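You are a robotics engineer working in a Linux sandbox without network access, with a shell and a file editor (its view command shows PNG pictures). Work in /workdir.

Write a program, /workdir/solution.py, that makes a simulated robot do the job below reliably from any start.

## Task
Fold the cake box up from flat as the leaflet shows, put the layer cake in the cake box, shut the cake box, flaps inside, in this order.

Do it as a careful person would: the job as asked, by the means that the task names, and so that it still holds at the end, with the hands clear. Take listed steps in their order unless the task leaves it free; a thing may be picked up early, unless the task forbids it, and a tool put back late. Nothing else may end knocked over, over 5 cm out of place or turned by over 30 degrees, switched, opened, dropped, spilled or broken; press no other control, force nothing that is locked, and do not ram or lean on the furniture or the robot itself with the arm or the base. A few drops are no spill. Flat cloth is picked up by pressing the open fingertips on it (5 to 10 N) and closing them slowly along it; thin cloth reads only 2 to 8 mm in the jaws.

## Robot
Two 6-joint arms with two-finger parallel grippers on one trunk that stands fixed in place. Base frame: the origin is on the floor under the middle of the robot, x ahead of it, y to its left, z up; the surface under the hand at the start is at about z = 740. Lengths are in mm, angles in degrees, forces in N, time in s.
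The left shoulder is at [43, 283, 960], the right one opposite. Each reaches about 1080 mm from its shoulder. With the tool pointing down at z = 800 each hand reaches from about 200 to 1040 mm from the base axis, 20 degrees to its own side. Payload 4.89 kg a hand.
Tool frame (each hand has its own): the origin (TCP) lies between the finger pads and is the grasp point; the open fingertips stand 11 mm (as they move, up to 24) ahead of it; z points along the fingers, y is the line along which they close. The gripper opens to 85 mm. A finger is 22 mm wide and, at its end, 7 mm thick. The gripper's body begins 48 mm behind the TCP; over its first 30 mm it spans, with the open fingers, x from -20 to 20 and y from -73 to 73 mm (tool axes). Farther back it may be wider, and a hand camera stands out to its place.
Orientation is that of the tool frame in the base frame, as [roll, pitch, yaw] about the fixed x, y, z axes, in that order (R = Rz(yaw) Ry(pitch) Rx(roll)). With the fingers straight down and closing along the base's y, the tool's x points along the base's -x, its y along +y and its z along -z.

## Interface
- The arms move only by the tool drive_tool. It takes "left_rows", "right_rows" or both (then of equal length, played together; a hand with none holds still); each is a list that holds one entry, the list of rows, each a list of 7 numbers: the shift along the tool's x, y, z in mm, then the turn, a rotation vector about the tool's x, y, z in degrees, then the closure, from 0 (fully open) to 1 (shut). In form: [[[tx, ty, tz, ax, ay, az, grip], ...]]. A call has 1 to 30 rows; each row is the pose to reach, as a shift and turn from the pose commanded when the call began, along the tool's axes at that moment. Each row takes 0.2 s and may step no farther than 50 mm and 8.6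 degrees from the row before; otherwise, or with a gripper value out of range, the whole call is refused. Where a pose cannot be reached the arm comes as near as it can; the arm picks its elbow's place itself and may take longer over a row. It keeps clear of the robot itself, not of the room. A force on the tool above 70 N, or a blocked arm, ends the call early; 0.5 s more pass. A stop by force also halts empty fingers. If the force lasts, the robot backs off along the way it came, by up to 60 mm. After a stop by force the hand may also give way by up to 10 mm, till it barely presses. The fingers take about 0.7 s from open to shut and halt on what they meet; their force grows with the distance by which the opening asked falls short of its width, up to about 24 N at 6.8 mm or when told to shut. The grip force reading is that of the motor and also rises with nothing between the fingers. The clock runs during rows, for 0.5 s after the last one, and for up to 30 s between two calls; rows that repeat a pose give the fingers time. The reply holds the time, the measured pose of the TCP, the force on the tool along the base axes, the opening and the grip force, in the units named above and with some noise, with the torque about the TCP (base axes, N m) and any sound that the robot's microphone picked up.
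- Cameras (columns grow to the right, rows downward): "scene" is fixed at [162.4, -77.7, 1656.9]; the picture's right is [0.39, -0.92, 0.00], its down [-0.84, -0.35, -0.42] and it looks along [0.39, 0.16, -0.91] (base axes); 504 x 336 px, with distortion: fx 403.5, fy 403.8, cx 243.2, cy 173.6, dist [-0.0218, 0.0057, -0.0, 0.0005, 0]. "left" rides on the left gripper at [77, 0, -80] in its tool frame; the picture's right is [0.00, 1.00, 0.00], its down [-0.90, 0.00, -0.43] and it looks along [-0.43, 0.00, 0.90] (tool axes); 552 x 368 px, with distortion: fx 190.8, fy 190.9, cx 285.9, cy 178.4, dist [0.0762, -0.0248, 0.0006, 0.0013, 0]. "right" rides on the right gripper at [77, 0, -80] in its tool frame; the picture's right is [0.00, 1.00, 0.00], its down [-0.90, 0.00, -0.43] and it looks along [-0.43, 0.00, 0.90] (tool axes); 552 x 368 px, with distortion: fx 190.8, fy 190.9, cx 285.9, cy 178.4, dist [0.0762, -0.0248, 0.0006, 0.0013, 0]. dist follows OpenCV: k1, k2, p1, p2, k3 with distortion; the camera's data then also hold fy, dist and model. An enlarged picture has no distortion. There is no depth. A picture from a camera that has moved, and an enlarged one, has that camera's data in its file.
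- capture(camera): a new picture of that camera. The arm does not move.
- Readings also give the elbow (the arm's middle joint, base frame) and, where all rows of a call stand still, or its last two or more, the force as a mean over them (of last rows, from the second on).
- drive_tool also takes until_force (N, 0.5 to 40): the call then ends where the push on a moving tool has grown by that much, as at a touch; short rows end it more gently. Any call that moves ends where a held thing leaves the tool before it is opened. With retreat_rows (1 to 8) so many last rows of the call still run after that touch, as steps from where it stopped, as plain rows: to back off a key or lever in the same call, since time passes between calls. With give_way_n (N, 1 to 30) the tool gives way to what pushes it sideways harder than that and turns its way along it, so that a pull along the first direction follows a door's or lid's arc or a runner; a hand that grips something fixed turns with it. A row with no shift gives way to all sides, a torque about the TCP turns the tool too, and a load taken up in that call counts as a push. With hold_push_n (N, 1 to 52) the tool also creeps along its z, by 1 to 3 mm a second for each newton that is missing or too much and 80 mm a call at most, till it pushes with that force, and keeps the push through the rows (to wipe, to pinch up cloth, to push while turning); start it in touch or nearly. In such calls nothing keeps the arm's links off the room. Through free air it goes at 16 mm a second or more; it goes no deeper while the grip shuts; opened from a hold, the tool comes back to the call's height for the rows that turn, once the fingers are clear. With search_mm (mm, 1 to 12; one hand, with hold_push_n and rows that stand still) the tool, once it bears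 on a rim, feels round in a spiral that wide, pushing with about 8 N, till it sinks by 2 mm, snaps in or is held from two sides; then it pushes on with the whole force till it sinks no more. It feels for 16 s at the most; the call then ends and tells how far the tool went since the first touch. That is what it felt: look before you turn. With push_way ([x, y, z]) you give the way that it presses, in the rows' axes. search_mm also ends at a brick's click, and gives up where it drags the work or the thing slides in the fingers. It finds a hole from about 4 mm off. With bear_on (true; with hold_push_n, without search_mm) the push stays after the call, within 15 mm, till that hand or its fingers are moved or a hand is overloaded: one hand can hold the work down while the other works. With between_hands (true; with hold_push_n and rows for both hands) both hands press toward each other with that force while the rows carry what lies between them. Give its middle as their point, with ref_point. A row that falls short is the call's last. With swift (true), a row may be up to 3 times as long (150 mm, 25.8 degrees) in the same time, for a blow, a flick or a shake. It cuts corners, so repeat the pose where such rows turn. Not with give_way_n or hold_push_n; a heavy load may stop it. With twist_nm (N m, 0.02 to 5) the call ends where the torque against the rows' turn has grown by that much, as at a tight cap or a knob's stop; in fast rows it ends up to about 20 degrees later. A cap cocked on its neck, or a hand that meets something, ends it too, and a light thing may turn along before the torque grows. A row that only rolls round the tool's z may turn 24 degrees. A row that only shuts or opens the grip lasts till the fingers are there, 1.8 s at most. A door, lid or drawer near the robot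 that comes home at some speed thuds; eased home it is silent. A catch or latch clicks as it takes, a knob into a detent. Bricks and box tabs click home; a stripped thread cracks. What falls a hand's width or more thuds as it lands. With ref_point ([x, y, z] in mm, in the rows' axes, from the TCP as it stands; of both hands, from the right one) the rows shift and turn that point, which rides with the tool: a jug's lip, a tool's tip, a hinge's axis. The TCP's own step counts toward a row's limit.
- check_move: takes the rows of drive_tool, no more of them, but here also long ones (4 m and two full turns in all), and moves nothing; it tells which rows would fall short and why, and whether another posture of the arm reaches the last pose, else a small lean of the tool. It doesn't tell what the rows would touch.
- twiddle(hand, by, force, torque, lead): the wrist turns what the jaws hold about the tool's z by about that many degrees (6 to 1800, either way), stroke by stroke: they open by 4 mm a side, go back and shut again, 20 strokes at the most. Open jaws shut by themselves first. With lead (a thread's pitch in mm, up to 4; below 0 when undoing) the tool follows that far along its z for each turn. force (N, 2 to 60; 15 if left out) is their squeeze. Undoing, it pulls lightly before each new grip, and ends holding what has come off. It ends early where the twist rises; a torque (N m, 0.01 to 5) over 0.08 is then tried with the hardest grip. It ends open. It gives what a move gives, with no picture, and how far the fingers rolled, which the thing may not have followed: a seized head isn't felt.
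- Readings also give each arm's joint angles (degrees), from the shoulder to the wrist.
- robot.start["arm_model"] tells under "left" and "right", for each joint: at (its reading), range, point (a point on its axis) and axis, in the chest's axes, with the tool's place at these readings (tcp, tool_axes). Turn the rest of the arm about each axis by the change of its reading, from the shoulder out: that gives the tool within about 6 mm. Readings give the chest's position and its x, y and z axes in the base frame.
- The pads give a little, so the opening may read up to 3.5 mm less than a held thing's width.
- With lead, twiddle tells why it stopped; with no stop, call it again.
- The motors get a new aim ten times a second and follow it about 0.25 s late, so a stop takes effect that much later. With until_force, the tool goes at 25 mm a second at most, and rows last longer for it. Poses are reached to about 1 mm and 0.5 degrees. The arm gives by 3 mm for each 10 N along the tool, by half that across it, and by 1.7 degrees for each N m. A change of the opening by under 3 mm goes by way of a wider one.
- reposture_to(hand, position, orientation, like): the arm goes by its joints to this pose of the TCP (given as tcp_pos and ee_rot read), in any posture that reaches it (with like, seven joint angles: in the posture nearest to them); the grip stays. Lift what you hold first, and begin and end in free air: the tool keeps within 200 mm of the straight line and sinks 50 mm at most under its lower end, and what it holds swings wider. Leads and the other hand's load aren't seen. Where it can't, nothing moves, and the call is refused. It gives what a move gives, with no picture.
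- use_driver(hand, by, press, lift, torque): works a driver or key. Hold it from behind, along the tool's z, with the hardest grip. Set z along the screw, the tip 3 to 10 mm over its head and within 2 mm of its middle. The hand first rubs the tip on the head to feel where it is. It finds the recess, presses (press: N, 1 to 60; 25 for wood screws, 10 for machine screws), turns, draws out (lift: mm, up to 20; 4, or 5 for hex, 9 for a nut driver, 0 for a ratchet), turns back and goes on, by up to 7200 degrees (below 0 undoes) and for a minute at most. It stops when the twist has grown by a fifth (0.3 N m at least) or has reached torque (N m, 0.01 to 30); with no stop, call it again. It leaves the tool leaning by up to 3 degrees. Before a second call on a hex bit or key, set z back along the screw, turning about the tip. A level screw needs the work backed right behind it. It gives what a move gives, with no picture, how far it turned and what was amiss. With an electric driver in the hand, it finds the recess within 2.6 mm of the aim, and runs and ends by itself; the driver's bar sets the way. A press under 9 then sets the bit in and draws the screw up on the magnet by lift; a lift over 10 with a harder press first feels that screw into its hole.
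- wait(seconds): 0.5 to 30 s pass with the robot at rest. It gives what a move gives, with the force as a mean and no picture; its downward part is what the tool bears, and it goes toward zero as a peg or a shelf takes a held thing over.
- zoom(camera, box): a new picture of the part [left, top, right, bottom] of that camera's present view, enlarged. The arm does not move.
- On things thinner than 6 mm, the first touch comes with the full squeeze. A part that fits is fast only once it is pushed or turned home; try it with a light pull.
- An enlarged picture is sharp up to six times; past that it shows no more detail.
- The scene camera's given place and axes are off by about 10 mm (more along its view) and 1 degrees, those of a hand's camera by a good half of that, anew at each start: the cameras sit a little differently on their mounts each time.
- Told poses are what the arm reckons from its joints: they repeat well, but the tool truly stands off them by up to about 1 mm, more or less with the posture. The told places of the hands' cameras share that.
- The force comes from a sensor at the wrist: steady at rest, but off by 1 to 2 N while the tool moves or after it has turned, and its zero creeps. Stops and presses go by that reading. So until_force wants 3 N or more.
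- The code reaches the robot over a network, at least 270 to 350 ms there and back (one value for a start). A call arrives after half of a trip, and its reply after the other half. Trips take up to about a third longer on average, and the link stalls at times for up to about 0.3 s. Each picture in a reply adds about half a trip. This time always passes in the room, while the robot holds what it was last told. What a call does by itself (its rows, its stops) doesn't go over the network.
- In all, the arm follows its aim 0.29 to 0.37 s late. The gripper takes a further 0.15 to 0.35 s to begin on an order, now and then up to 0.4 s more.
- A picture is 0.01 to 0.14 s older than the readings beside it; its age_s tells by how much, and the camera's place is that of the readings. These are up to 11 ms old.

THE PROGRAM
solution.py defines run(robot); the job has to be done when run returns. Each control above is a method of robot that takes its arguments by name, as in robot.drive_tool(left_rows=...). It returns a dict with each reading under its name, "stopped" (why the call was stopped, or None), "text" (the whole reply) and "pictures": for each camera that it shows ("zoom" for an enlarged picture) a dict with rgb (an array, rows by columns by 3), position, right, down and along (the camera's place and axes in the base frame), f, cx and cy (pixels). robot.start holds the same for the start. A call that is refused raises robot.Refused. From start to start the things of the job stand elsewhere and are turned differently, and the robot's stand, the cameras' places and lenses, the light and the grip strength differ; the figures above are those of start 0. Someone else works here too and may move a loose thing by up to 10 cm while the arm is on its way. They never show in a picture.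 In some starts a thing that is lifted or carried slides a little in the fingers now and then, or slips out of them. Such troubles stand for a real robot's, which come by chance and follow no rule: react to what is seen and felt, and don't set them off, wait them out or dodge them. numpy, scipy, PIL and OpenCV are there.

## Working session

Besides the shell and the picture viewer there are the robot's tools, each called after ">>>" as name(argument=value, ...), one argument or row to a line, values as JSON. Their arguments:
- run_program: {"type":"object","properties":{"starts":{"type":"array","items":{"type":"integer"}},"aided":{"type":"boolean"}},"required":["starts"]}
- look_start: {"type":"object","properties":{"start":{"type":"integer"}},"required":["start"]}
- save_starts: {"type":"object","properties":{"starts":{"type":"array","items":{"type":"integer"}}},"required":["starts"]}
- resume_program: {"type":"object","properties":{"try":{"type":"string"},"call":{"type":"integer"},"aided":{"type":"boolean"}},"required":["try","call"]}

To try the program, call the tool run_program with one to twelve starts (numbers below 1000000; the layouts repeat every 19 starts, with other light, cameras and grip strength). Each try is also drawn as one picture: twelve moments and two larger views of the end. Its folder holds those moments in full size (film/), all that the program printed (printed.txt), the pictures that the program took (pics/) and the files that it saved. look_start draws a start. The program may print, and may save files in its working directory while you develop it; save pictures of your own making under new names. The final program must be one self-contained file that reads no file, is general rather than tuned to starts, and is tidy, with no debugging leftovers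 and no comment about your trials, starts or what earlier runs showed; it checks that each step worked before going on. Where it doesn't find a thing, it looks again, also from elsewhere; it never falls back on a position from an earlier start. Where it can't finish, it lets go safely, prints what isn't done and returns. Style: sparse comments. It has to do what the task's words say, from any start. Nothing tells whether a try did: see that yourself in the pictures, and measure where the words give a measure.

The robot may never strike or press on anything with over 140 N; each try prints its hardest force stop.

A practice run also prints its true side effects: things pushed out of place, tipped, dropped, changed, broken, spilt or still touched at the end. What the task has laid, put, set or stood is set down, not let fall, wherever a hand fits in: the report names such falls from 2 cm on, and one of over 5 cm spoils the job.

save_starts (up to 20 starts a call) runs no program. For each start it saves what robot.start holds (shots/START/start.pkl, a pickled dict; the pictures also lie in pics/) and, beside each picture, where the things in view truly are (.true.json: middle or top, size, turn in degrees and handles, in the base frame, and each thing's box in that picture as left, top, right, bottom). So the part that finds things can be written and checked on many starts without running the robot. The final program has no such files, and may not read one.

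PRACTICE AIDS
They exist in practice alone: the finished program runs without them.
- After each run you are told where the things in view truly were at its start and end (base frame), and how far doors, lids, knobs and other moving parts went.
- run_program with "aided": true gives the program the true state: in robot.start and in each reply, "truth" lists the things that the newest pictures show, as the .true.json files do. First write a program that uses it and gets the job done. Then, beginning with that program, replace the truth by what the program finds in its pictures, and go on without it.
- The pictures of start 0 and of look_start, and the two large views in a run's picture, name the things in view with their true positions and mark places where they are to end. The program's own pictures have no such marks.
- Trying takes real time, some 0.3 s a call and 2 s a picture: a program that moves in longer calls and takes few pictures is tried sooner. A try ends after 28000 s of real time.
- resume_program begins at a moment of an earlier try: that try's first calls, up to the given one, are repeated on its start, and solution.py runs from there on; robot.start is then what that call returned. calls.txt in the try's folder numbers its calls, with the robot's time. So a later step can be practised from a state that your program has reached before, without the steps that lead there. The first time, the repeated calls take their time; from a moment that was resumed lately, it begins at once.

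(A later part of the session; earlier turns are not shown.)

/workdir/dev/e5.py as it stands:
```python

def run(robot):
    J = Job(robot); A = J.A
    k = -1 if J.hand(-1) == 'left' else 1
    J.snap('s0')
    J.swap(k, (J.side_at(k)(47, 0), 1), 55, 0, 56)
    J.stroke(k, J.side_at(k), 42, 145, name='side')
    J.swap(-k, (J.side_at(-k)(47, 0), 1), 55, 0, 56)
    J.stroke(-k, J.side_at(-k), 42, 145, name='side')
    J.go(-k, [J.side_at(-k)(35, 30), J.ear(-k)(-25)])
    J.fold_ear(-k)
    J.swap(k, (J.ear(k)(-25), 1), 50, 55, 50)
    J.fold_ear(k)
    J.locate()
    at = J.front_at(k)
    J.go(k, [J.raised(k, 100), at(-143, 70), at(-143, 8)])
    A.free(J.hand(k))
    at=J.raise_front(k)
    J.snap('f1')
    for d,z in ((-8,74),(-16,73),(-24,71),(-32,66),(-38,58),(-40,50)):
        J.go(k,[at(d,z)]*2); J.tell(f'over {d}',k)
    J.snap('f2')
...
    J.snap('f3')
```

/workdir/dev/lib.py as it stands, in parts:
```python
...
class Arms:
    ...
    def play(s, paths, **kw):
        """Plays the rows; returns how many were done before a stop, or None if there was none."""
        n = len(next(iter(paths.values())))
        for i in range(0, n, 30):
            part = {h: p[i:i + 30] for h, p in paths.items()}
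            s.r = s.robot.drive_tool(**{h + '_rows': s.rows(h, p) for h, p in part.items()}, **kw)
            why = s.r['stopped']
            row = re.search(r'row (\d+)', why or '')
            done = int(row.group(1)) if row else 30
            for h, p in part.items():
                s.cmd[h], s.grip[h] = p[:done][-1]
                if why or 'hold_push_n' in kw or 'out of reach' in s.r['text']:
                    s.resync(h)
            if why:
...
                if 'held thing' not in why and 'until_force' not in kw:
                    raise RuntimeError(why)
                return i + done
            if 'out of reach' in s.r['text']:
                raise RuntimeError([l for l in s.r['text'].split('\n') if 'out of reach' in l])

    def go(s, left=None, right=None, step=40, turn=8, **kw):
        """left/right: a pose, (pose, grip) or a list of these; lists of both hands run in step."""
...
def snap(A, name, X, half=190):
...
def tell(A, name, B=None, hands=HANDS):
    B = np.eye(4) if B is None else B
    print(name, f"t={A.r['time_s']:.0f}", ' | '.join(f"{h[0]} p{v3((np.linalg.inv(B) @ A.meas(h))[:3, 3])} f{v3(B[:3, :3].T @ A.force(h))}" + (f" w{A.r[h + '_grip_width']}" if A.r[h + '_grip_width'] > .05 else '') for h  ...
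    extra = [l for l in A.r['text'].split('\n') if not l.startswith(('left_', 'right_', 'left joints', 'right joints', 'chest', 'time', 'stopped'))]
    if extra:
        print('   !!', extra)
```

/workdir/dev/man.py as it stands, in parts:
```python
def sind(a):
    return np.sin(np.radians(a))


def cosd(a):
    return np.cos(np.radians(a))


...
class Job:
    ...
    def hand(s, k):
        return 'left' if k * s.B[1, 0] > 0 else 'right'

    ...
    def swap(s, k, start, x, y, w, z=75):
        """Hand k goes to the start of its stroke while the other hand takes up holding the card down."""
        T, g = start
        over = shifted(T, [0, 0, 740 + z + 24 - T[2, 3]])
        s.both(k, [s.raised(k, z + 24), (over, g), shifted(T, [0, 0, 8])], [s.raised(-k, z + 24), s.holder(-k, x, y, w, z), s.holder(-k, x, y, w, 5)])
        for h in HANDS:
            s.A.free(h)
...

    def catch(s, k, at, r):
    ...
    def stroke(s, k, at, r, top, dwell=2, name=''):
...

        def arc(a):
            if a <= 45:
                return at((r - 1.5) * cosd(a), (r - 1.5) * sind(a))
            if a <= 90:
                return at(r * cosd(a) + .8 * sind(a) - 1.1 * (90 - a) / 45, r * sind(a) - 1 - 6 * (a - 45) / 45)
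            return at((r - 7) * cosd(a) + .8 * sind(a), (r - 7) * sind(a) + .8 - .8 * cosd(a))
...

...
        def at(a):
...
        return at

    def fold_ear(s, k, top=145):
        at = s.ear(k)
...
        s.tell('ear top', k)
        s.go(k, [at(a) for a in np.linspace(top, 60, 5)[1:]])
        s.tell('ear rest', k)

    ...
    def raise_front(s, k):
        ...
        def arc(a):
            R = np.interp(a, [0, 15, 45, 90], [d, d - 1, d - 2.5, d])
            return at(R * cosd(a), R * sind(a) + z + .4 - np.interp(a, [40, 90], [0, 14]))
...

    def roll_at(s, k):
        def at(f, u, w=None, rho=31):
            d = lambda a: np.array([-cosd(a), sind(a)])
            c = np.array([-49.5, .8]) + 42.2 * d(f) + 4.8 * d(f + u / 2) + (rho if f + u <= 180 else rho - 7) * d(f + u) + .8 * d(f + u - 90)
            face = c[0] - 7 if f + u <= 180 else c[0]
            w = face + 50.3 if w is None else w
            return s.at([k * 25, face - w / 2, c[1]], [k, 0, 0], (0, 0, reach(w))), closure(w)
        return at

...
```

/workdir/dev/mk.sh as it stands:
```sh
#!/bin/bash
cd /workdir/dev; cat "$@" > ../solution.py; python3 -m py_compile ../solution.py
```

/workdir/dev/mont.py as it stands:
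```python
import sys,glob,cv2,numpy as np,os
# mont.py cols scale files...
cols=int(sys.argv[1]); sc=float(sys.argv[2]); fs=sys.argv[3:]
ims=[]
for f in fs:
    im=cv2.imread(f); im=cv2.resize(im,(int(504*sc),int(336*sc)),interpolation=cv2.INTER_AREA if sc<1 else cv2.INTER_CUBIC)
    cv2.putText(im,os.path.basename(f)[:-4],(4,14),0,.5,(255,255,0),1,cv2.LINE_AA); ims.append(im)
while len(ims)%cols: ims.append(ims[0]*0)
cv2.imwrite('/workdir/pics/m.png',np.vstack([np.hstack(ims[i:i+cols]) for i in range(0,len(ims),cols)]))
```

>>> run_program(
  starts=[18],
  aided=true,
)

```text
start 18: the program ran to its end; ended at 84 s after 43 calls; force stops 0; side effects: cake box is still touched; picture: runs/013_start18/film.png
truly, at the start (base frame, mm): cake box middle [515.0, 159.0, 741.0], turned 94.0 degrees; layer cake middle [536.0, -103.0, 767.0], turned 105.0 degrees; cake box inside top [514.0, 159.0, 742.0], turned 94.0 degrees; cake board middle [536.0, -103.0, 746.0], turned 101.0 degrees; cake box left side middle [524.0, 47.0, 741.0], turned to -0.0 degrees (shut 90.0, open 0.0); cake box left front ear middle [598.0, 53.0, 741.0], turned to -0.0 degrees (shut 90.0, open 0.0); cake box right front ear middle [580.0, 276.0, 741.0], turned to -0.0 degrees (shut 90.0, open 0.0); cake box right side middle [506.0, 271.0, 741.0], turned to -0.0 degrees (shut 90.0, open 0.0); cake box left lid wing middle [383.0, 46.0, 741.0], turned to 0.0 degrees (shut 90.0, open 0.0); box leaflet middle [830.0, 229.0, 873.0], turned -84.0 degrees; cake box front wall middle [586.0, 164.0, 741.0], turned to -0.0 degrees (shut 90.0, open 0.0); cake box wall top middle [609.0, 166.0, 741.0], turned to -0.0 degrees (shut 90.0, open 0.0); cake box inner wall middle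 [632.0, 168.0, 741.0], turned to -0.0 degrees (shut 90.0, open 0.0); cake box back wall middle [445.0, 153.0, 741.0], turned to 0.0 degrees (shut 90.0, open 0.0); cake box right lid wing middle [367.0, 250.0, 741.0], turned to 0.0 degrees (shut 90.0, open 0.0); cake box lid middle [378.0, 148.0, 741.0], turned to 0.0 degrees (shut 90.0, open 0.0)
truly, at the end (base frame, mm): cake box middle [473.0, 146.0, 741.0], turned 88.0 degrees; layer cake middle [536.0, -103.0, 767.0], turned 105.0 degrees; cake box inside top [472.0, 146.0, 742.0], turned 88.0 degrees; cake box inner wall middle [579.0, 143.0, 775.0], turned to 1.8 degrees (shut 90.0, open 0.0); cake box left side middle [470.0, 45.0, 760.0], turned to 61.8 degrees (shut 90.0, open 0.0); cake box back wall middle [402.0, 148.0, 741.0], turned to 0.2 degrees (shut 90.0, open 0.0); cake box wall top middle [563.0, 143.0, 758.0], turned to 25.1 degrees (shut 90.0, open 0.0); cake box front wall middle [542.0, 144.0, 749.0], turned to 21.1 degrees (shut 90.0, open 0.0); cake box left front ear middle [535.0, 61.0, 769.0], turned to 48.8 degrees (shut 90.0, open 0.0); cake box right front ear middle [544.0, 232.0, 767.0], turned to 37.5 degrees (shut 90.0, open 0.0); cake box lid middle [335.0, 150.0, 741.0], turned to -0.1 degrees (shut 90.0, open 0.0); cake box right side middle [476.0, 248.0, 759.0], turned to 57.2 degrees (shut 90.0, open 0.0); cake box left lid wing middle [329.0, 48.0, 741.0], turned to 0.1 degrees (shut 90.0, open 0.0); cake box right lid wing middle [335.0, 253.0, 741.0], turned to 0.1 degrees (shut 90.0, open 0.0); cake box lid flap middle [272.0, 152.0, 741.0], turned to -0.0 degrees (shut 90.0, open 0.0); cake board middle [536.0, -103.0, 746.0], turned 101.0 degrees
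truly, parts that move: cake box left side turns from 90 (shut) to 0 (open) degrees: -0 at the start, -0 to 145.1 on the way, 61.8 at the end; cake box left front ear turns from 90 (shut) to 0 (open) degrees: -0 at the start, -14.9 to 93.2 on the way, 48.8 at the end; cake box right front ear turns from 90 (shut) to 0 (open) degrees: -0 at the start, -15.2 to 75.1 on the way, 37.5 at the end; cake box right side turns from 90 (shut) to 0 (open) degrees: -0 at the start, -0 to 145.3 on the way, 57.2 at the end; cake box left lid wing turns from 90 (shut) to 0 (open) degrees: 0 at the start, 0 to 0.1 on the way, 0.1 at the end; cake box front wall turns from 90 (shut) to 0 (open) degrees: -0 at the start, -11.5 to 50 on the way, 21.1 at the end; cake box wall top turns from 90 (shut) to 0 (open) degrees: -0 at the start, -0 to 54.7 on the way, 25.1 at the end; cake box inner wall turns from 90 (shut) to 0 (open) degrees: -0 at the start, -0 to 15.4 on the way, 1.8 at the end
op t=29 r p[-74.3 1.0 45.3] f[-2.9 0.4 1.2] box 516,159,741 y94 t0 LS=145 RS=76 LE=-15 RE=-3
side rest t=31 r p[-122.4 0.9 57.0] f[0.5 -0.2 -0.7] box 516,159,741 y94 t0 LS=75 RS=76 LE=-2 RE=-3
ear top t=36 r p[-66.3 -30.5 37.2] f[0.8 -7.8 2.2] box 498,154,741 y82 t0 LS=93 RS=76 LE=93 RE=-3
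ear rest t=38 r p[-76.2 -76.8 35.3] f[0.8 0.0 -0.8] box 498,154,741 y82 t0 LS=76 RS=76 LE=49 RE=-3
   stop: stopped in row 3 (left hand): the held thing left the tool; the commanded pose is now the measured one
ear top t=49 l p[69.5 -32.6 39.0] f[9.0 -11.9 3.9] box 473,147,744 y88 t4 LS=75 RS=105 LE=49 RE=40 FW=-12 WT=5 IW=3 BW=4
   stop: stopped in row 4 (right hand): the held thing left the tool; the commanded pose is now the measured one
ear rest t=52 l p[77.0 -77.3 35.3] f[-0.0 -0.2 0.2] box 476,145,741 y86 t0 LS=75 RS=76 LE=49 RE=19 WT=1 IW=1
   catch z -1.6 d 84.6 at [86.6 0.0] push 7.2 fz 1.3
front 20 t=65 l p[15.5 -140.0 51.4] f[0.1 -5.0 -0.4] box 476,145,741 y86 t0 LS=75 RS=61 LE=49 RE=22 FW=8 WT=12 IW=12
front 42 t=66 l p[15.8 -121.6 76.9] f[0.8 -1.6 -1.0] box 476,145,741 y86 t0 LS=72 RS=49 LE=50 RE=37 FW=22 WT=25 IW=14
front 66 t=68 l p[15.6 -94.0 91.7] f[-0.4 -2.0 0.2] box 476,145,741 y86 t0 LS=63 RS=47 LE=55 RE=51 FW=36 WT=41 IW=15
front 90 t=69 l p[16.0 -64.7 95.9] f[1.6 -14.7 1.6] box 474,146,741 y87 t0 LS=62 RS=49 LE=71 RE=75 FW=50 WT=55 IW=14
  > f1 box 474,146,741 y87 t0 LS=62 RS=50 LE=71 RE=75 FW=50 WT=55 IW=14
   stop: stopped in row 2 (right hand): the held thing left the tool; the commanded pose is now the measured one
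over -8 t=73 l p[15.0 -52.7 97.5] f[-0.2 0.2 0.0] box 472,146,741 y88 t0 LS=62 RS=57 LE=49 RE=37 FW=21 WT=25 IW=2
over -16 t=74 l p[14.8 -44.2 96.5] f[-0.3 0.7 -1.1] box 472,146,741 y88 t0 LS=62 RS=57 LE=49 RE=37 FW=21 WT=25 IW=2
over -24 t=76 l p[15.0 -36.7 94.8] f[0.5 -0.1 -0.7] box 473,146,741 y88 t0 LS=62 RS=57 LE=49 RE=37 FW=21 WT=25 IW=2
over -32 t=77 l p[15.2 -28.5 89.4] f[-0.1 0.2 -0.7] box 473,146,741 y88 t0 LS=62 RS=57 LE=49 RE=38 FW=21 WT=25 IW=2
over -38 t=78 l p[15.3 -23.6 82.9] f[1.9 -5.0 3.1] box 473,146,741 y88 t0 LS=62 RS=57 LE=49 RE=38 FW=21 WT=25 IW=2
over -40 t=80 l p[16.0 -22.2 75.6] f[3.5 -6.1 5.8] box 473,146,741 y88 t0 LS=62 RS=57 LE=49 RE=38 FW=21 WT=25 IW=2
  > f2 box 473,146,741 y88 t0 LS=62 RS=57 LE=49 RE=38 FW=21 WT=25 IW=2
back t=84 l p[15.4 -105.6 97.5] f[-0.7 -0.3 -0.3] box 473,146,741 y88 t0 LS=62 RS=57 LE=49 RE=38 FW=21 WT=25 IW=2
  > f3 box 473,146,741 y88 t0 LS=62 RS=57 LE=49 RE=38 FW=21 WT=25 IW=2
```

```bash
cd /workdir; python3 dev/mont.py 3 1 $(ls -d runs/* | tail -1)/f?.png
```

```text
(no output)
```

View /workdir/pics/m.png

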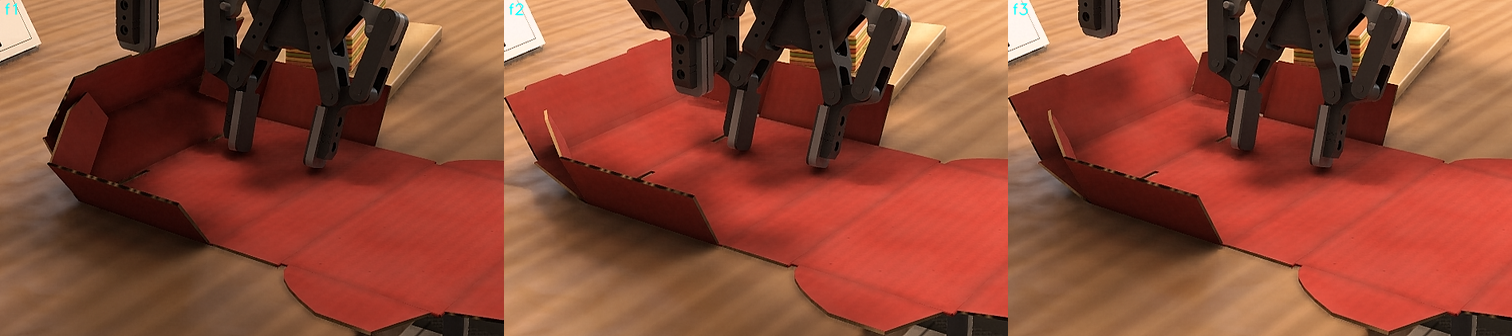

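```bash
cd /workdir/dev
python3 - <<'E'
s=open('man.py').read()
a=s.index("    def ear("); b=s.index("    def fold_ear(")
s=s[:a]+'''    def ear(s, k):
        """The shut fingertip rolls on the ear's outer face, corner after corner, so that it does not drag the side along."""
        def at(a):
            e = np.array([-sind(a), -cosd(a)])
            corner, rho = ((-11, 7), 46) if a < 34 else ((-7, 13), 39) if a < 90 else ((7, 13), 25)
            x, y = [np.interp(a, [0, 60], [96, 99]), -47.4] + rho * e - corner + .8 * np.array([cosd(a), -sind(a)])
            return s.at([k * x, y, np.interp(a, [0, 90], [7, 14])], [k, 0, 0], (0, 0, 23.8))
        return at

'''+s[b:]
s=s.replace("""        s.go(k, [at(-30)] + [at(a) for a in np.linspace(-10, top, 11)] + [at(top)] * 2, step=15)
""","""        s.go(k, [at(-25)] + [at(a) for a in (-10, 5, 20, 34, 48)], step=15)
        s.tell('ear 48', k)
        s.go(k, [at(a) for a in (62, 76, 90)], step=15)
        s.tell('ear 90', k)
        s.go(k, [at(a) for a in np.linspace(90, top, 5)[1:]] + [at(top)] * 2, step=15)
""")
s=s.replace("""        s.go(-k, [s.A.cmd[s.hand(-k)]] * 4, hold_push_n=14, bear_on=True)
""","""        T = s.A.cmd[s.hand(-k)]
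        s.go(-k, [T] * 4, hold_push_n=15, bear_on=True, push_way=[float(v) for v in -T[2, :3]])
""")
open('man.py','w').write(s)
s=open('e5.py').read()
s=s.replace("(-30)","(-25)")
open('e5.py','w').write(s)
s=open('lib.py').read()
s=s.replace("print('   stop:', why)","print('   stop:', why[:70])")
open('lib.py','w').write(s)
E
./mk.sh lib.py man.py e5.py
```

```text
(no output)
```

>>> run_program(
  starts=[18,12],
  aided=true,
)

```text
start 18: the program ran to its end; ended at 87 s after 46 calls; force stops 0; side effects: cake box is still touched; cake box back is still touched; picture: runs/014_start18/film.png
truly, at the start (base frame, mm): cake box middle [515.0, 159.0, 741.0], turned 94.0 degrees; layer cake middle [536.0, -103.0, 767.0], turned 105.0 degrees; cake box inside top [514.0, 159.0, 742.0], turned 94.0 degrees; cake board middle [536.0, -103.0, 746.0], turned 101.0 degrees; cake box left side middle [524.0, 47.0, 741.0], turned to -0.0 degrees (shut 90.0, open 0.0); cake box left front ear middle [598.0, 53.0, 741.0], turned to -0.0 degrees (shut 90.0, open 0.0); cake box right front ear middle [580.0, 276.0, 741.0], turned to -0.0 degrees (shut 90.0, open 0.0); cake box right side middle [506.0, 271.0, 741.0], turned to -0.0 degrees (shut 90.0, open 0.0); cake box left lid wing middle [383.0, 46.0, 741.0], turned to 0.0 degrees (shut 90.0, open 0.0); box leaflet middle [830.0, 229.0, 873.0], turned -84.0 degrees; cake box front wall middle [586.0, 164.0, 741.0], turned to -0.0 degrees (shut 90.0, open 0.0); cake box wall top middle [609.0, 166.0, 741.0], turned to -0.0 degrees (shut 90.0, open 0.0); cake box inner wall middle [632.0, 168.0, 741.0], turned to -0.0 degrees (shut 90.0, open 0.0); cake box back wall middle [445.0, 153.0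, 741.0], turned to 0.0 degrees (shut 90.0, open 0.0); cake box right lid wing middle [367.0, 250.0, 741.0], turned to 0.0 degrees (shut 90.0, open 0.0); cake box lid middle [378.0, 148.0, 741.0], turned to 0.0 degrees (shut 90.0, open 0.0)
truly, at the end (base frame, mm): cake box middle [516.0, 159.0, 741.0], turned 95.0 degrees; layer cake middle [536.0, -103.0, 767.0], turned 105.0 degrees; cake box inside top [514.0, 159.0, 742.0], turned 95.0 degrees; cake box back wall middle [445.0, 153.0, 741.0], turned to -0.0 degrees (shut 90.0, open 0.0); cake box left side middle [524.0, 60.0, 760.0], turned to 66.3 degrees (shut 90.0, open 0.0); cake box lid middle [378.0, 148.0, 741.0], turned to 0.3 degrees (shut 90.0, open 0.0); cake box inner wall middle [632.0, 169.0, 742.0], turned to -1.5 degrees (shut 90.0, open 0.0); cake box wall top middle [609.0, 167.0, 741.0], turned to 3.8 degrees (shut 90.0, open 0.0); cake box left lid wing middle [384.0, 45.0, 741.0], turned to 0.2 degrees (shut 90.0, open 0.0); cake box front wall middle [586.0, 165.0, 741.0], turned to 0.0 degrees (shut 90.0, open 0.0); cake box right front ear middle [562.0, 239.0, 771.0], turned to 77.6 degrees (shut 90.0, open 0.0); cake box left front ear middle [574.0, 89.0, 771.0], turned to 78.5 degrees (shut 90.0, open 0.0); cake box lid flap middle [315.0, 143.0, 741.0], turned to -0.0 degrees (shut 90.0, open 0.0); cake box right side middle [507.0, 259.0, 760.0], turned to 65.4 degrees (shut 90.0, open 0.0); cake box right lid wing middle [367.0, 250.0, 741.0], turned to 0.0 degrees (shut 90.0, open 0.0); box leaflet middle [830.0, 229.0, 873.0], turned -84.0 degrees
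truly, parts that move: cake box left side turns from 90 (shut) to 0 (open) degrees: -0 at the start, -0 to 144.5 on the way, 66.3 at the end; cake box left front ear turns from 90 (shut) to 0 (open) degrees: -0 at the start, -13.4 to 151.4 on the way, 78.5 at the end; cake box right front ear turns from 90 (shut) to 0 (open) degrees: -0 at the start, -11.9 to 148.4 on the way, 77.6 at the end; cake box right side turns from 90 (shut) to 0 (open) degrees: -0 at the start, -0 to 143.6 on the way, 65.4 at the end; cake box left lid wing turns from 90 (shut) to 0 (open) degrees: 0 at the start, 0 to 0.2 on the way, 0.2 at the end; cake box front wall turns from 90 (shut) to 0 (open) degrees: -0 at the start, -0 to 7.8 on the way, 0 at the end; cake box wall top turns from 90 (shut) to 0 (open) degrees: -0 at the start, -0 to 12.3 on the way, 3.8 at the end; cake box inner wall turns from 90 (shut) to 0 (open) degrees: -0 at the start, -1.6 to 11.7 on the way, -1.5 at the end
3] push 8.3 fz 4.0
side top t=29 r p[-74.4 0.1 45.9] f[-2.4 0.4 1.5] box 516,159,741 y94 t0 LS=144 RS=74 LE=-13
side rest t=31 r p[-122.8 -0.3 57.0] f[0.8 0.1 -0.7] box 516,159,741 y94 t0 LS=75 RS=74
ear 48 t=34 r p[-76.7 -87.1 34.2] f[-0.5 -0.3 -0.7] box 516,159,741 y94 t0 LS=87 RS=74 LE=44
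ear 90 t=36 r p[-66.8 -61.1 38.2] f[0.3 -0.7 -0.1] box 516,159,741 y94 t0 LS=85 RS=74 LE=92
ear top t=38 r p[-76.9 -40.2 37.6] f[1.2 -0.1 -0.2] box 516,159,741 y94 t0 LS=67 RS=74 LE=151
ear rest t=40 r p[-72.6 -80.3 35.2] f[0.9 0.3 -0.5] box 516,159,741 y94 t0 LS=66 RS=74 LE=79
   stop: stopped in row 3 (left hand): the held thing left the tool; the comman
ear 48 t=49 l p[77.0 -87.2 34.6] f[0.1 -0.1 -0.5] box 516,159,741 y94 t0 LS=66 RS=84 LE=79 RE=44
ear 90 t=51 l p[67.2 -62.0 38.0] f[-0.2 -0.2 -1.5] box 516,159,741 y94 t0 LS=66 RS=83 LE=79 RE=89
ear top t=53 l p[77.2 -40.6 37.9] f[-1.1 -0.9 -0.9] box 516,159,741 y94 t0 LS=66 RS=65 LE=79 RE=148
ear rest t=55 l p[72.4 -80.9 35.7] f[-0.2 0.7 -0.8] box 516,159,741 y94 t0 LS=66 RS=65 LE=79 RE=78
   catch z -1.0 d 83.4 at [86.7 0.0] push 6.1 fz 1.1
front 20 t=69 l p[16.1 -139.9 52.5] f[1.8 -5.2 0.6] box 515,159,741 y95 t0 LS=66 RS=65 LE=78 RE=78 FW=8 WT=12 IW=12
front 42 t=71 l p[15.6 -120.5 76.4] f[-0.4 1.3 -0.3] box 515,159,741 y95 t0 LS=66 RS=65 LE=78 RE=78 WT=4 IW=-2
front 66 t=72 l p[15.3 -94.0 90.9] f[0.3 1.0 0.4] box 515,159,741 y95 t0 LS=66 RS=65 LE=78 RE=78 WT=4 IW=-2
front 90 t=74 l p[15.2 -60.7 92.3] f[-0.1 1.2 -0.7] box 515,159,741 y95 t0 LS=66 RS=65 LE=78 RE=78 WT=4 IW=-2
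  > f1 box 515,159,741 y95 t0 LS=66 RS=65 LE=78 RE=78 WT=4 IW=-2
over -8 t=76 l p[15.5 -52.3 97.7] f[0.6 0.7 -0.6] box 515,159,741 y95 t0 LS=66 RS=65 LE=78 RE=78 WT=4 IW=-2
over -16 t=77 l p[15.1 -44.6 96.1] f[-0.0 0.8 0.3] box 515,159,741 y95 t0 LS=66 RS=65 LE=78 RE=78 WT=4 IW=-2
over -24 t=79 l p[15.1 -36.5 94.5] f[-0.4 0.4 0.5] box 515,159,741 y95 t0 LS=66 RS=65 LE=78 RE=78 WT=4 IW=-2
over -32 t=80 l p[15.4 -28.9 89.5] f[-0.4 0.6 -0.2] box 515,159,741 y95 t0 LS=66 RS=65 LE=78 RE=78 WT=4 IW=-2
over -38 t=82 l p[15.3 -21.9 81.6] f[-0.2 1.0 0.0] box 515,159,741 y95 t0 LS=66 RS=65 LE=78 RE=78 WT=4 IW=-2
over -40 t=83 l p[15.0 -20.1 73.4] f[-0.1 0.5 0.6] box 515,159,741 y95 t0 LS=66 RS=65 LE=78 RE=78 WT=4 IW=-2
  > f2 box 515,159,741 y95 t0 LS=66 RS=65 LE=78 RE=78 WT=4 IW=-2
back t=87 l p[15.7 -105.8 97.5] f[-0.6 1.1 -0.1] box 515,159,741 y95 t0 LS=66 RS=65 LE=78 RE=78 WT=4 IW=-2
  > f3 box 515,159,741 y95 t0 LS=66 RS=65 LE=78 RE=78 WT=4 IW=-2

start 12: the program ran to its end; ended at 84 s after 43 calls; force stops 0; side effects: cake box is still touched; cake box back is still touched; picture: runs/014_start12/film.png
truly, at the start (base frame, mm): cake box middle [392.0, 143.0, 741.0], turned 102.0 degrees; layer cake middle [456.0, -172.0, 767.0], turned -87.0 degrees; cake box inside top [391.0, 143.0, 742.0], turned 102.0 degrees; cake box right front ear middle [442.0, 268.0, 741.0], turned to -0.0 degrees (shut 90.0, open 0.0); cake board middle [456.0, -172.0, 746.0], turned -91.0 degrees; cake box right side middle [369.0, 252.0, 741.0], turned to -0.0 degrees (shut 90.0, open 0.0); cake box inner wall middle [507.0, 167.0, 741.0], turned to -0.0 degrees (shut 90.0, open 0.0); cake box wall top middle [484.0, 163.0, 741.0], turned to -0.0 degrees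 (shut 90.0, open 0.0); cake box front wall middle [462.0, 158.0, 741.0], turned to -0.0 degrees (shut 90.0, open 0.0); box leaflet middle [732.0, 113.0, 873.0], turned -87.0 degrees
truly, at the end (base frame, mm): cake box middle [393.0, 143.0, 741.0], turned 102.0 degrees; layer cake middle [456.0, -172.0, 767.0], turned -87.0 degrees; cake box inside top [392.0, 143.0, 742.0], turned 102.0 degrees; cake box back wall middle [324.0, 129.0, 741.0], turned to -0.0 degrees (shut 90.0, open 0.0); cake box left side middle [414.0, 46.0, 760.0], turned to 66.9 degrees (shut 90.0, open 0.0); cake box lid middle [258.0, 114.0, 741.0], turned to 0.4 degrees (shut 90.0, open 0.0); cake box inner wall middle [508.0, 168.0, 742.0], turned to -1.5 degrees (shut 90.0, open 0.0); cake box wall top middle [485.0, 163.0, 741.0], turned to 3.7 degrees (shut 90.0, open 0.0); cake box left lid wing middle [277.0, 13.0, 741.0], turned to 0.2 degrees (shut 90.0, open 0.0); cake box front wall middle [462.0, 158.0, 741.0], turned to 0.0 degrees (shut 90.0, open 0.0); cake box right front ear middle [429.0, 227.0, 771.0], turned to 79.0 degrees (shut 90.0, open 0.0); cake box left front ear middle [460.0, 81.0, 770.0], turned to 79.3 degrees (shut 90.0, open 0.0); cake box lid flap middle [197.0, 101.0, 742.0], turned to -0.0 degrees (shut 90.0, open 0.0); cake box right side middle [372.0, 240.0, 760.0], turned to 66.8 degrees (shut 90.0, open 0.0); cake box right lid wing middle [234.0, 214.0, 741.0], turned to 0.0 degrees (shut 90.0, open 0.0); box leaflet middle [732.0, 113.0, 873.0], turned -87.0 degrees
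truly, parts that move: cake box right front ear turns from 90 (shut) to 0 (open) degrees: -0 at the start, -11.8 to 150.6 on the way, 79 at the end; cake box right side turns from 90 (shut) to 0 (open) degrees: -0 at the start, -0 to 143.4 on the way, 66.8 at the end; cake box inner wall turns from 90 (shut) to 0 (open) degrees: -0 at the start, -1.5 to 12.7 on the way, -1.5 at the end; cake box wall top turns from 90 (shut) to 0 (open) degrees: -0 at the start, -0 to 13.3 on the way, 3.7 at the end; cake box front wall turns from 90 (shut) to 0 (open) degrees: -0 at the start, -0 to 7 on the way, 0 at the end; cake box left side turns from 90 (shut) to 0 (open) degrees: -0 at the start, -0 to 145.6 on the way, 66.9 at the end; cake box back wall turns from 90 (shut) to 0 (open) degrees: -0 at the start, -0 to 0.2 on the way, -0 at the end; cake box left front ear turns from 90 (shut) to 0 (open) degrees: -0 at the start, -16.1 to 151.5 on the way, 79.3 at the end
r p[-74.1 0.5 45.6] f[-3.5 -0.9 1.8] box 393,143,741 y102 t0 LS=146 RS=75 LE=-16
side rest t=31 r p[-122.7 0.0 57.0] f[0.4 -0.5 -0.3] box 393,143,741 y102 t0 LS=76 RS=75 LE=-4
ear 48 t=35 r p[-76.5 -86.7 34.3] f[-0.5 -1.0 -0.5] box 393,143,741 y102 t0 LS=88 RS=75 LE=46
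ear 90 t=37 r p[-66.1 -60.9 37.0] f[-0.4 -1.3 -0.8] box 393,143,741 y102 t0 LS=86 RS=75 LE=95
ear top t=39 r p[-76.4 -40.1 37.4] f[1.0 -0.9 0.3] box 393,143,741 y102 t0 LS=67 RS=75 LE=152
ear rest t=41 r p[-72.0 -79.8 34.9] f[-0.0 -0.2 -0.2] box 393,143,741 y102 t0 LS=67 RS=75 LE=80
   stop: stopped in row 3 (left hand): the held thing left the tool; the comman
ear 48 t=49 l p[77.0 -87.1 33.7] f[-0.2 -0.4 -0.9] box 393,143,741 y102 t0 LS=67 RS=86 LE=79 RE=44
ear 90 t=51 l p[66.4 -61.2 37.0] f[0.1 -0.8 -0.2] box 393,143,741 y102 t0 LS=67 RS=85 LE=79 RE=92
ear top t=53 l p[76.2 -40.1 37.2] f[-0.5 -0.7 -0.4] box 393,143,741 y102 t0 LS=67 RS=67 LE=79 RE=151
ear rest t=55 l p[72.0 -80.5 35.4] f[-0.5 0.7 -1.0] box 393,143,741 y102 t0 LS=67 RS=67 LE=79 RE=79
   catch z -0.2 d 84.6 at [87.1 0.3] push 6.5 fz 1.0
front 20 t=66 l p[15.4 -140.5 53.0] f[2.1 -5.7 0.7] box 393,143,741 y102 t0 LS=67 RS=67 LE=79 RE=79 FW=7 WT=13 IW=13
front 42 t=68 l p[14.9 -121.8 78.0] f[0.5 -0.0 -0.6] box 393,143,741 y102 t0 LS=67 RS=67 LE=79 RE=79 WT=4 IW=-2
front 66 t=69 l p[15.0 -94.3 92.5] f[0.9 0.5 -0.6] box 393,143,741 y102 t0 LS=67 RS=67 LE=79 RE=79 WT=4 IW=-2
front 90 t=71 l p[14.6 -60.5 94.1] f[0.5 0.5 -0.3] box 393,143,741 y102 t0 LS=67 RS=67 LE=79 RE=79 WT=4 IW=-2
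  > f1 box 393,143,741 y102 t0 LS=67 RS=67 LE=79 RE=79 WT=4 IW=-2
over -8 t=73 l p[14.7 -52.2 96.8] f[1.1 -0.0 -0.6] box 393,143,741 y102 t0 LS=67 RS=67 LE=79 RE=79 WT=4 IW=-2
over -16 t=74 l p[14.5 -44.1 96.0] f[0.3 -0.2 -0.4] box 393,143,741 y102 t0 LS=67 RS=67 LE=79 RE=79 WT=4 IW=-2
over -24 t=75 l p[14.8 -36.3 94.6] f[0.9 -0.2 -0.1] box 393,143,741 y102 t0 LS=67 RS=67 LE=79 RE=79 WT=4 IW=-2
over -32 t=77 l p[14.3 -28.1 89.0] f[0.6 0.1 -0.9] box 393,143,741 y102 t0 LS=67 RS=67 LE=79 RE=79 WT=4 IW=-2
over -38 t=78 l p[14.8 -21.9 81.2] f[0.8 0.3 -0.6] box 393,143,741 y102 t0 LS=67 RS=67 LE=79 RE=79 WT=4 IW=-2
over -40 t=80 l p[14.9 -19.9 73.1] f[0.4 0.3 0.0] box 393,143,741 y102 t0 LS=67 RS=67 LE=79 RE=79 WT=4 IW=-2
  > f2 box 393,143,741 y102 t0 LS=67 RS=67 LE=79 RE=79 WT=4 IW=-2
back t=83 l p[15.0 -104.8 97.0] f[0.5 0.7 -1.1] box 393,143,741 y102 t0 LS=67 RS=67 LE=79 RE=79 WT=4 IW=-2
  > f3 box 393,143,741 y102 t0 LS=67 RS=67 LE=79 RE=79 WT=4 IW=-2
```

```bash
cd /workdir; python3 dev/mont.py 3 1 $(ls -d runs/*18 | tail -1)/f?.png
```

```text
(no output)
```

View /workdir/pics/m.png

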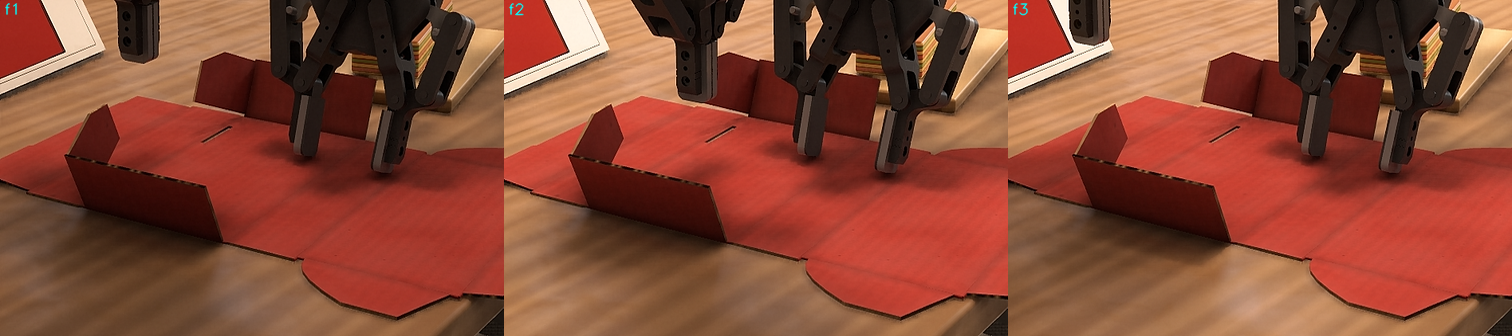

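```bash
cd /workdir/dev; sed -n 22,30p ../runs/014_start18/calls.txt; python3 - <<'E'
s=open('man.py').read()
a=s.index("        def arc(a):\n            R = np.interp"); b=s.index("    def roll_at(")
s=s[:a]+'''        first = [at(47 + (d - 47) * cosd(a), (d - 47) * sind(a) + z + .4) for a in (3, 7, 13, 22, 33, 45)]
        s.go(k, first + first[-1:])
        s.tell('bite', k)
        s.go(k, [first[-2], first[-3], at(d + 4, 10), at(d + 6, 1)])
        s.tell('let down', k)
        def arc(a):
            R = np.interp(a, [0, 45, 90], [edge - 3, edge - 4, edge - 2])
            return at(R * cosd(a), max(R * sind(a) - np.interp(a, [40, 90], [9, 18]), 1))
        for part in ((6, 9, 14, 20), (27, 34, 42), (50, 58, 66), (78, 90)):
            s.go(k, [arc(a) for a in part])
            s.tell(f'front {part[-1]}', k)
        return at

'''+s[b:]
open('man.py','w').write(s)
E
cat > e6.py <<'E'

def run(robot):
    J = Job(robot); A = J.A
    k = -1 if J.hand(-1) == 'left' else 1
    at=J.raise_front(k)
    J.snap('f1')
    for d,z in ((-8,70),(-16,70),(-24,69),(-32,66),(-38,58),(-40,50)):
        J.go(k,[at(d,z)]*2); J.tell(f'over {d}',k)
    J.snap('f2')
    J.go(k,[at(-24,71),at(0,74),at(45,74)],step=12); J.tell('back',k)
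    J.snap('f3')
E
./mk.sh lib.py man.py e6.py
```

```text
22 46.9 s drive_tool
23 49.1 s drive_tool
24 50.7 s drive_tool
25 52.9 s drive_tool
26 54.7 s drive_tool
27 58.9 s drive_tool
28 60.6 s drive_tool
29 62.1 s drive_tool
30 64.0 s drive_tool
```

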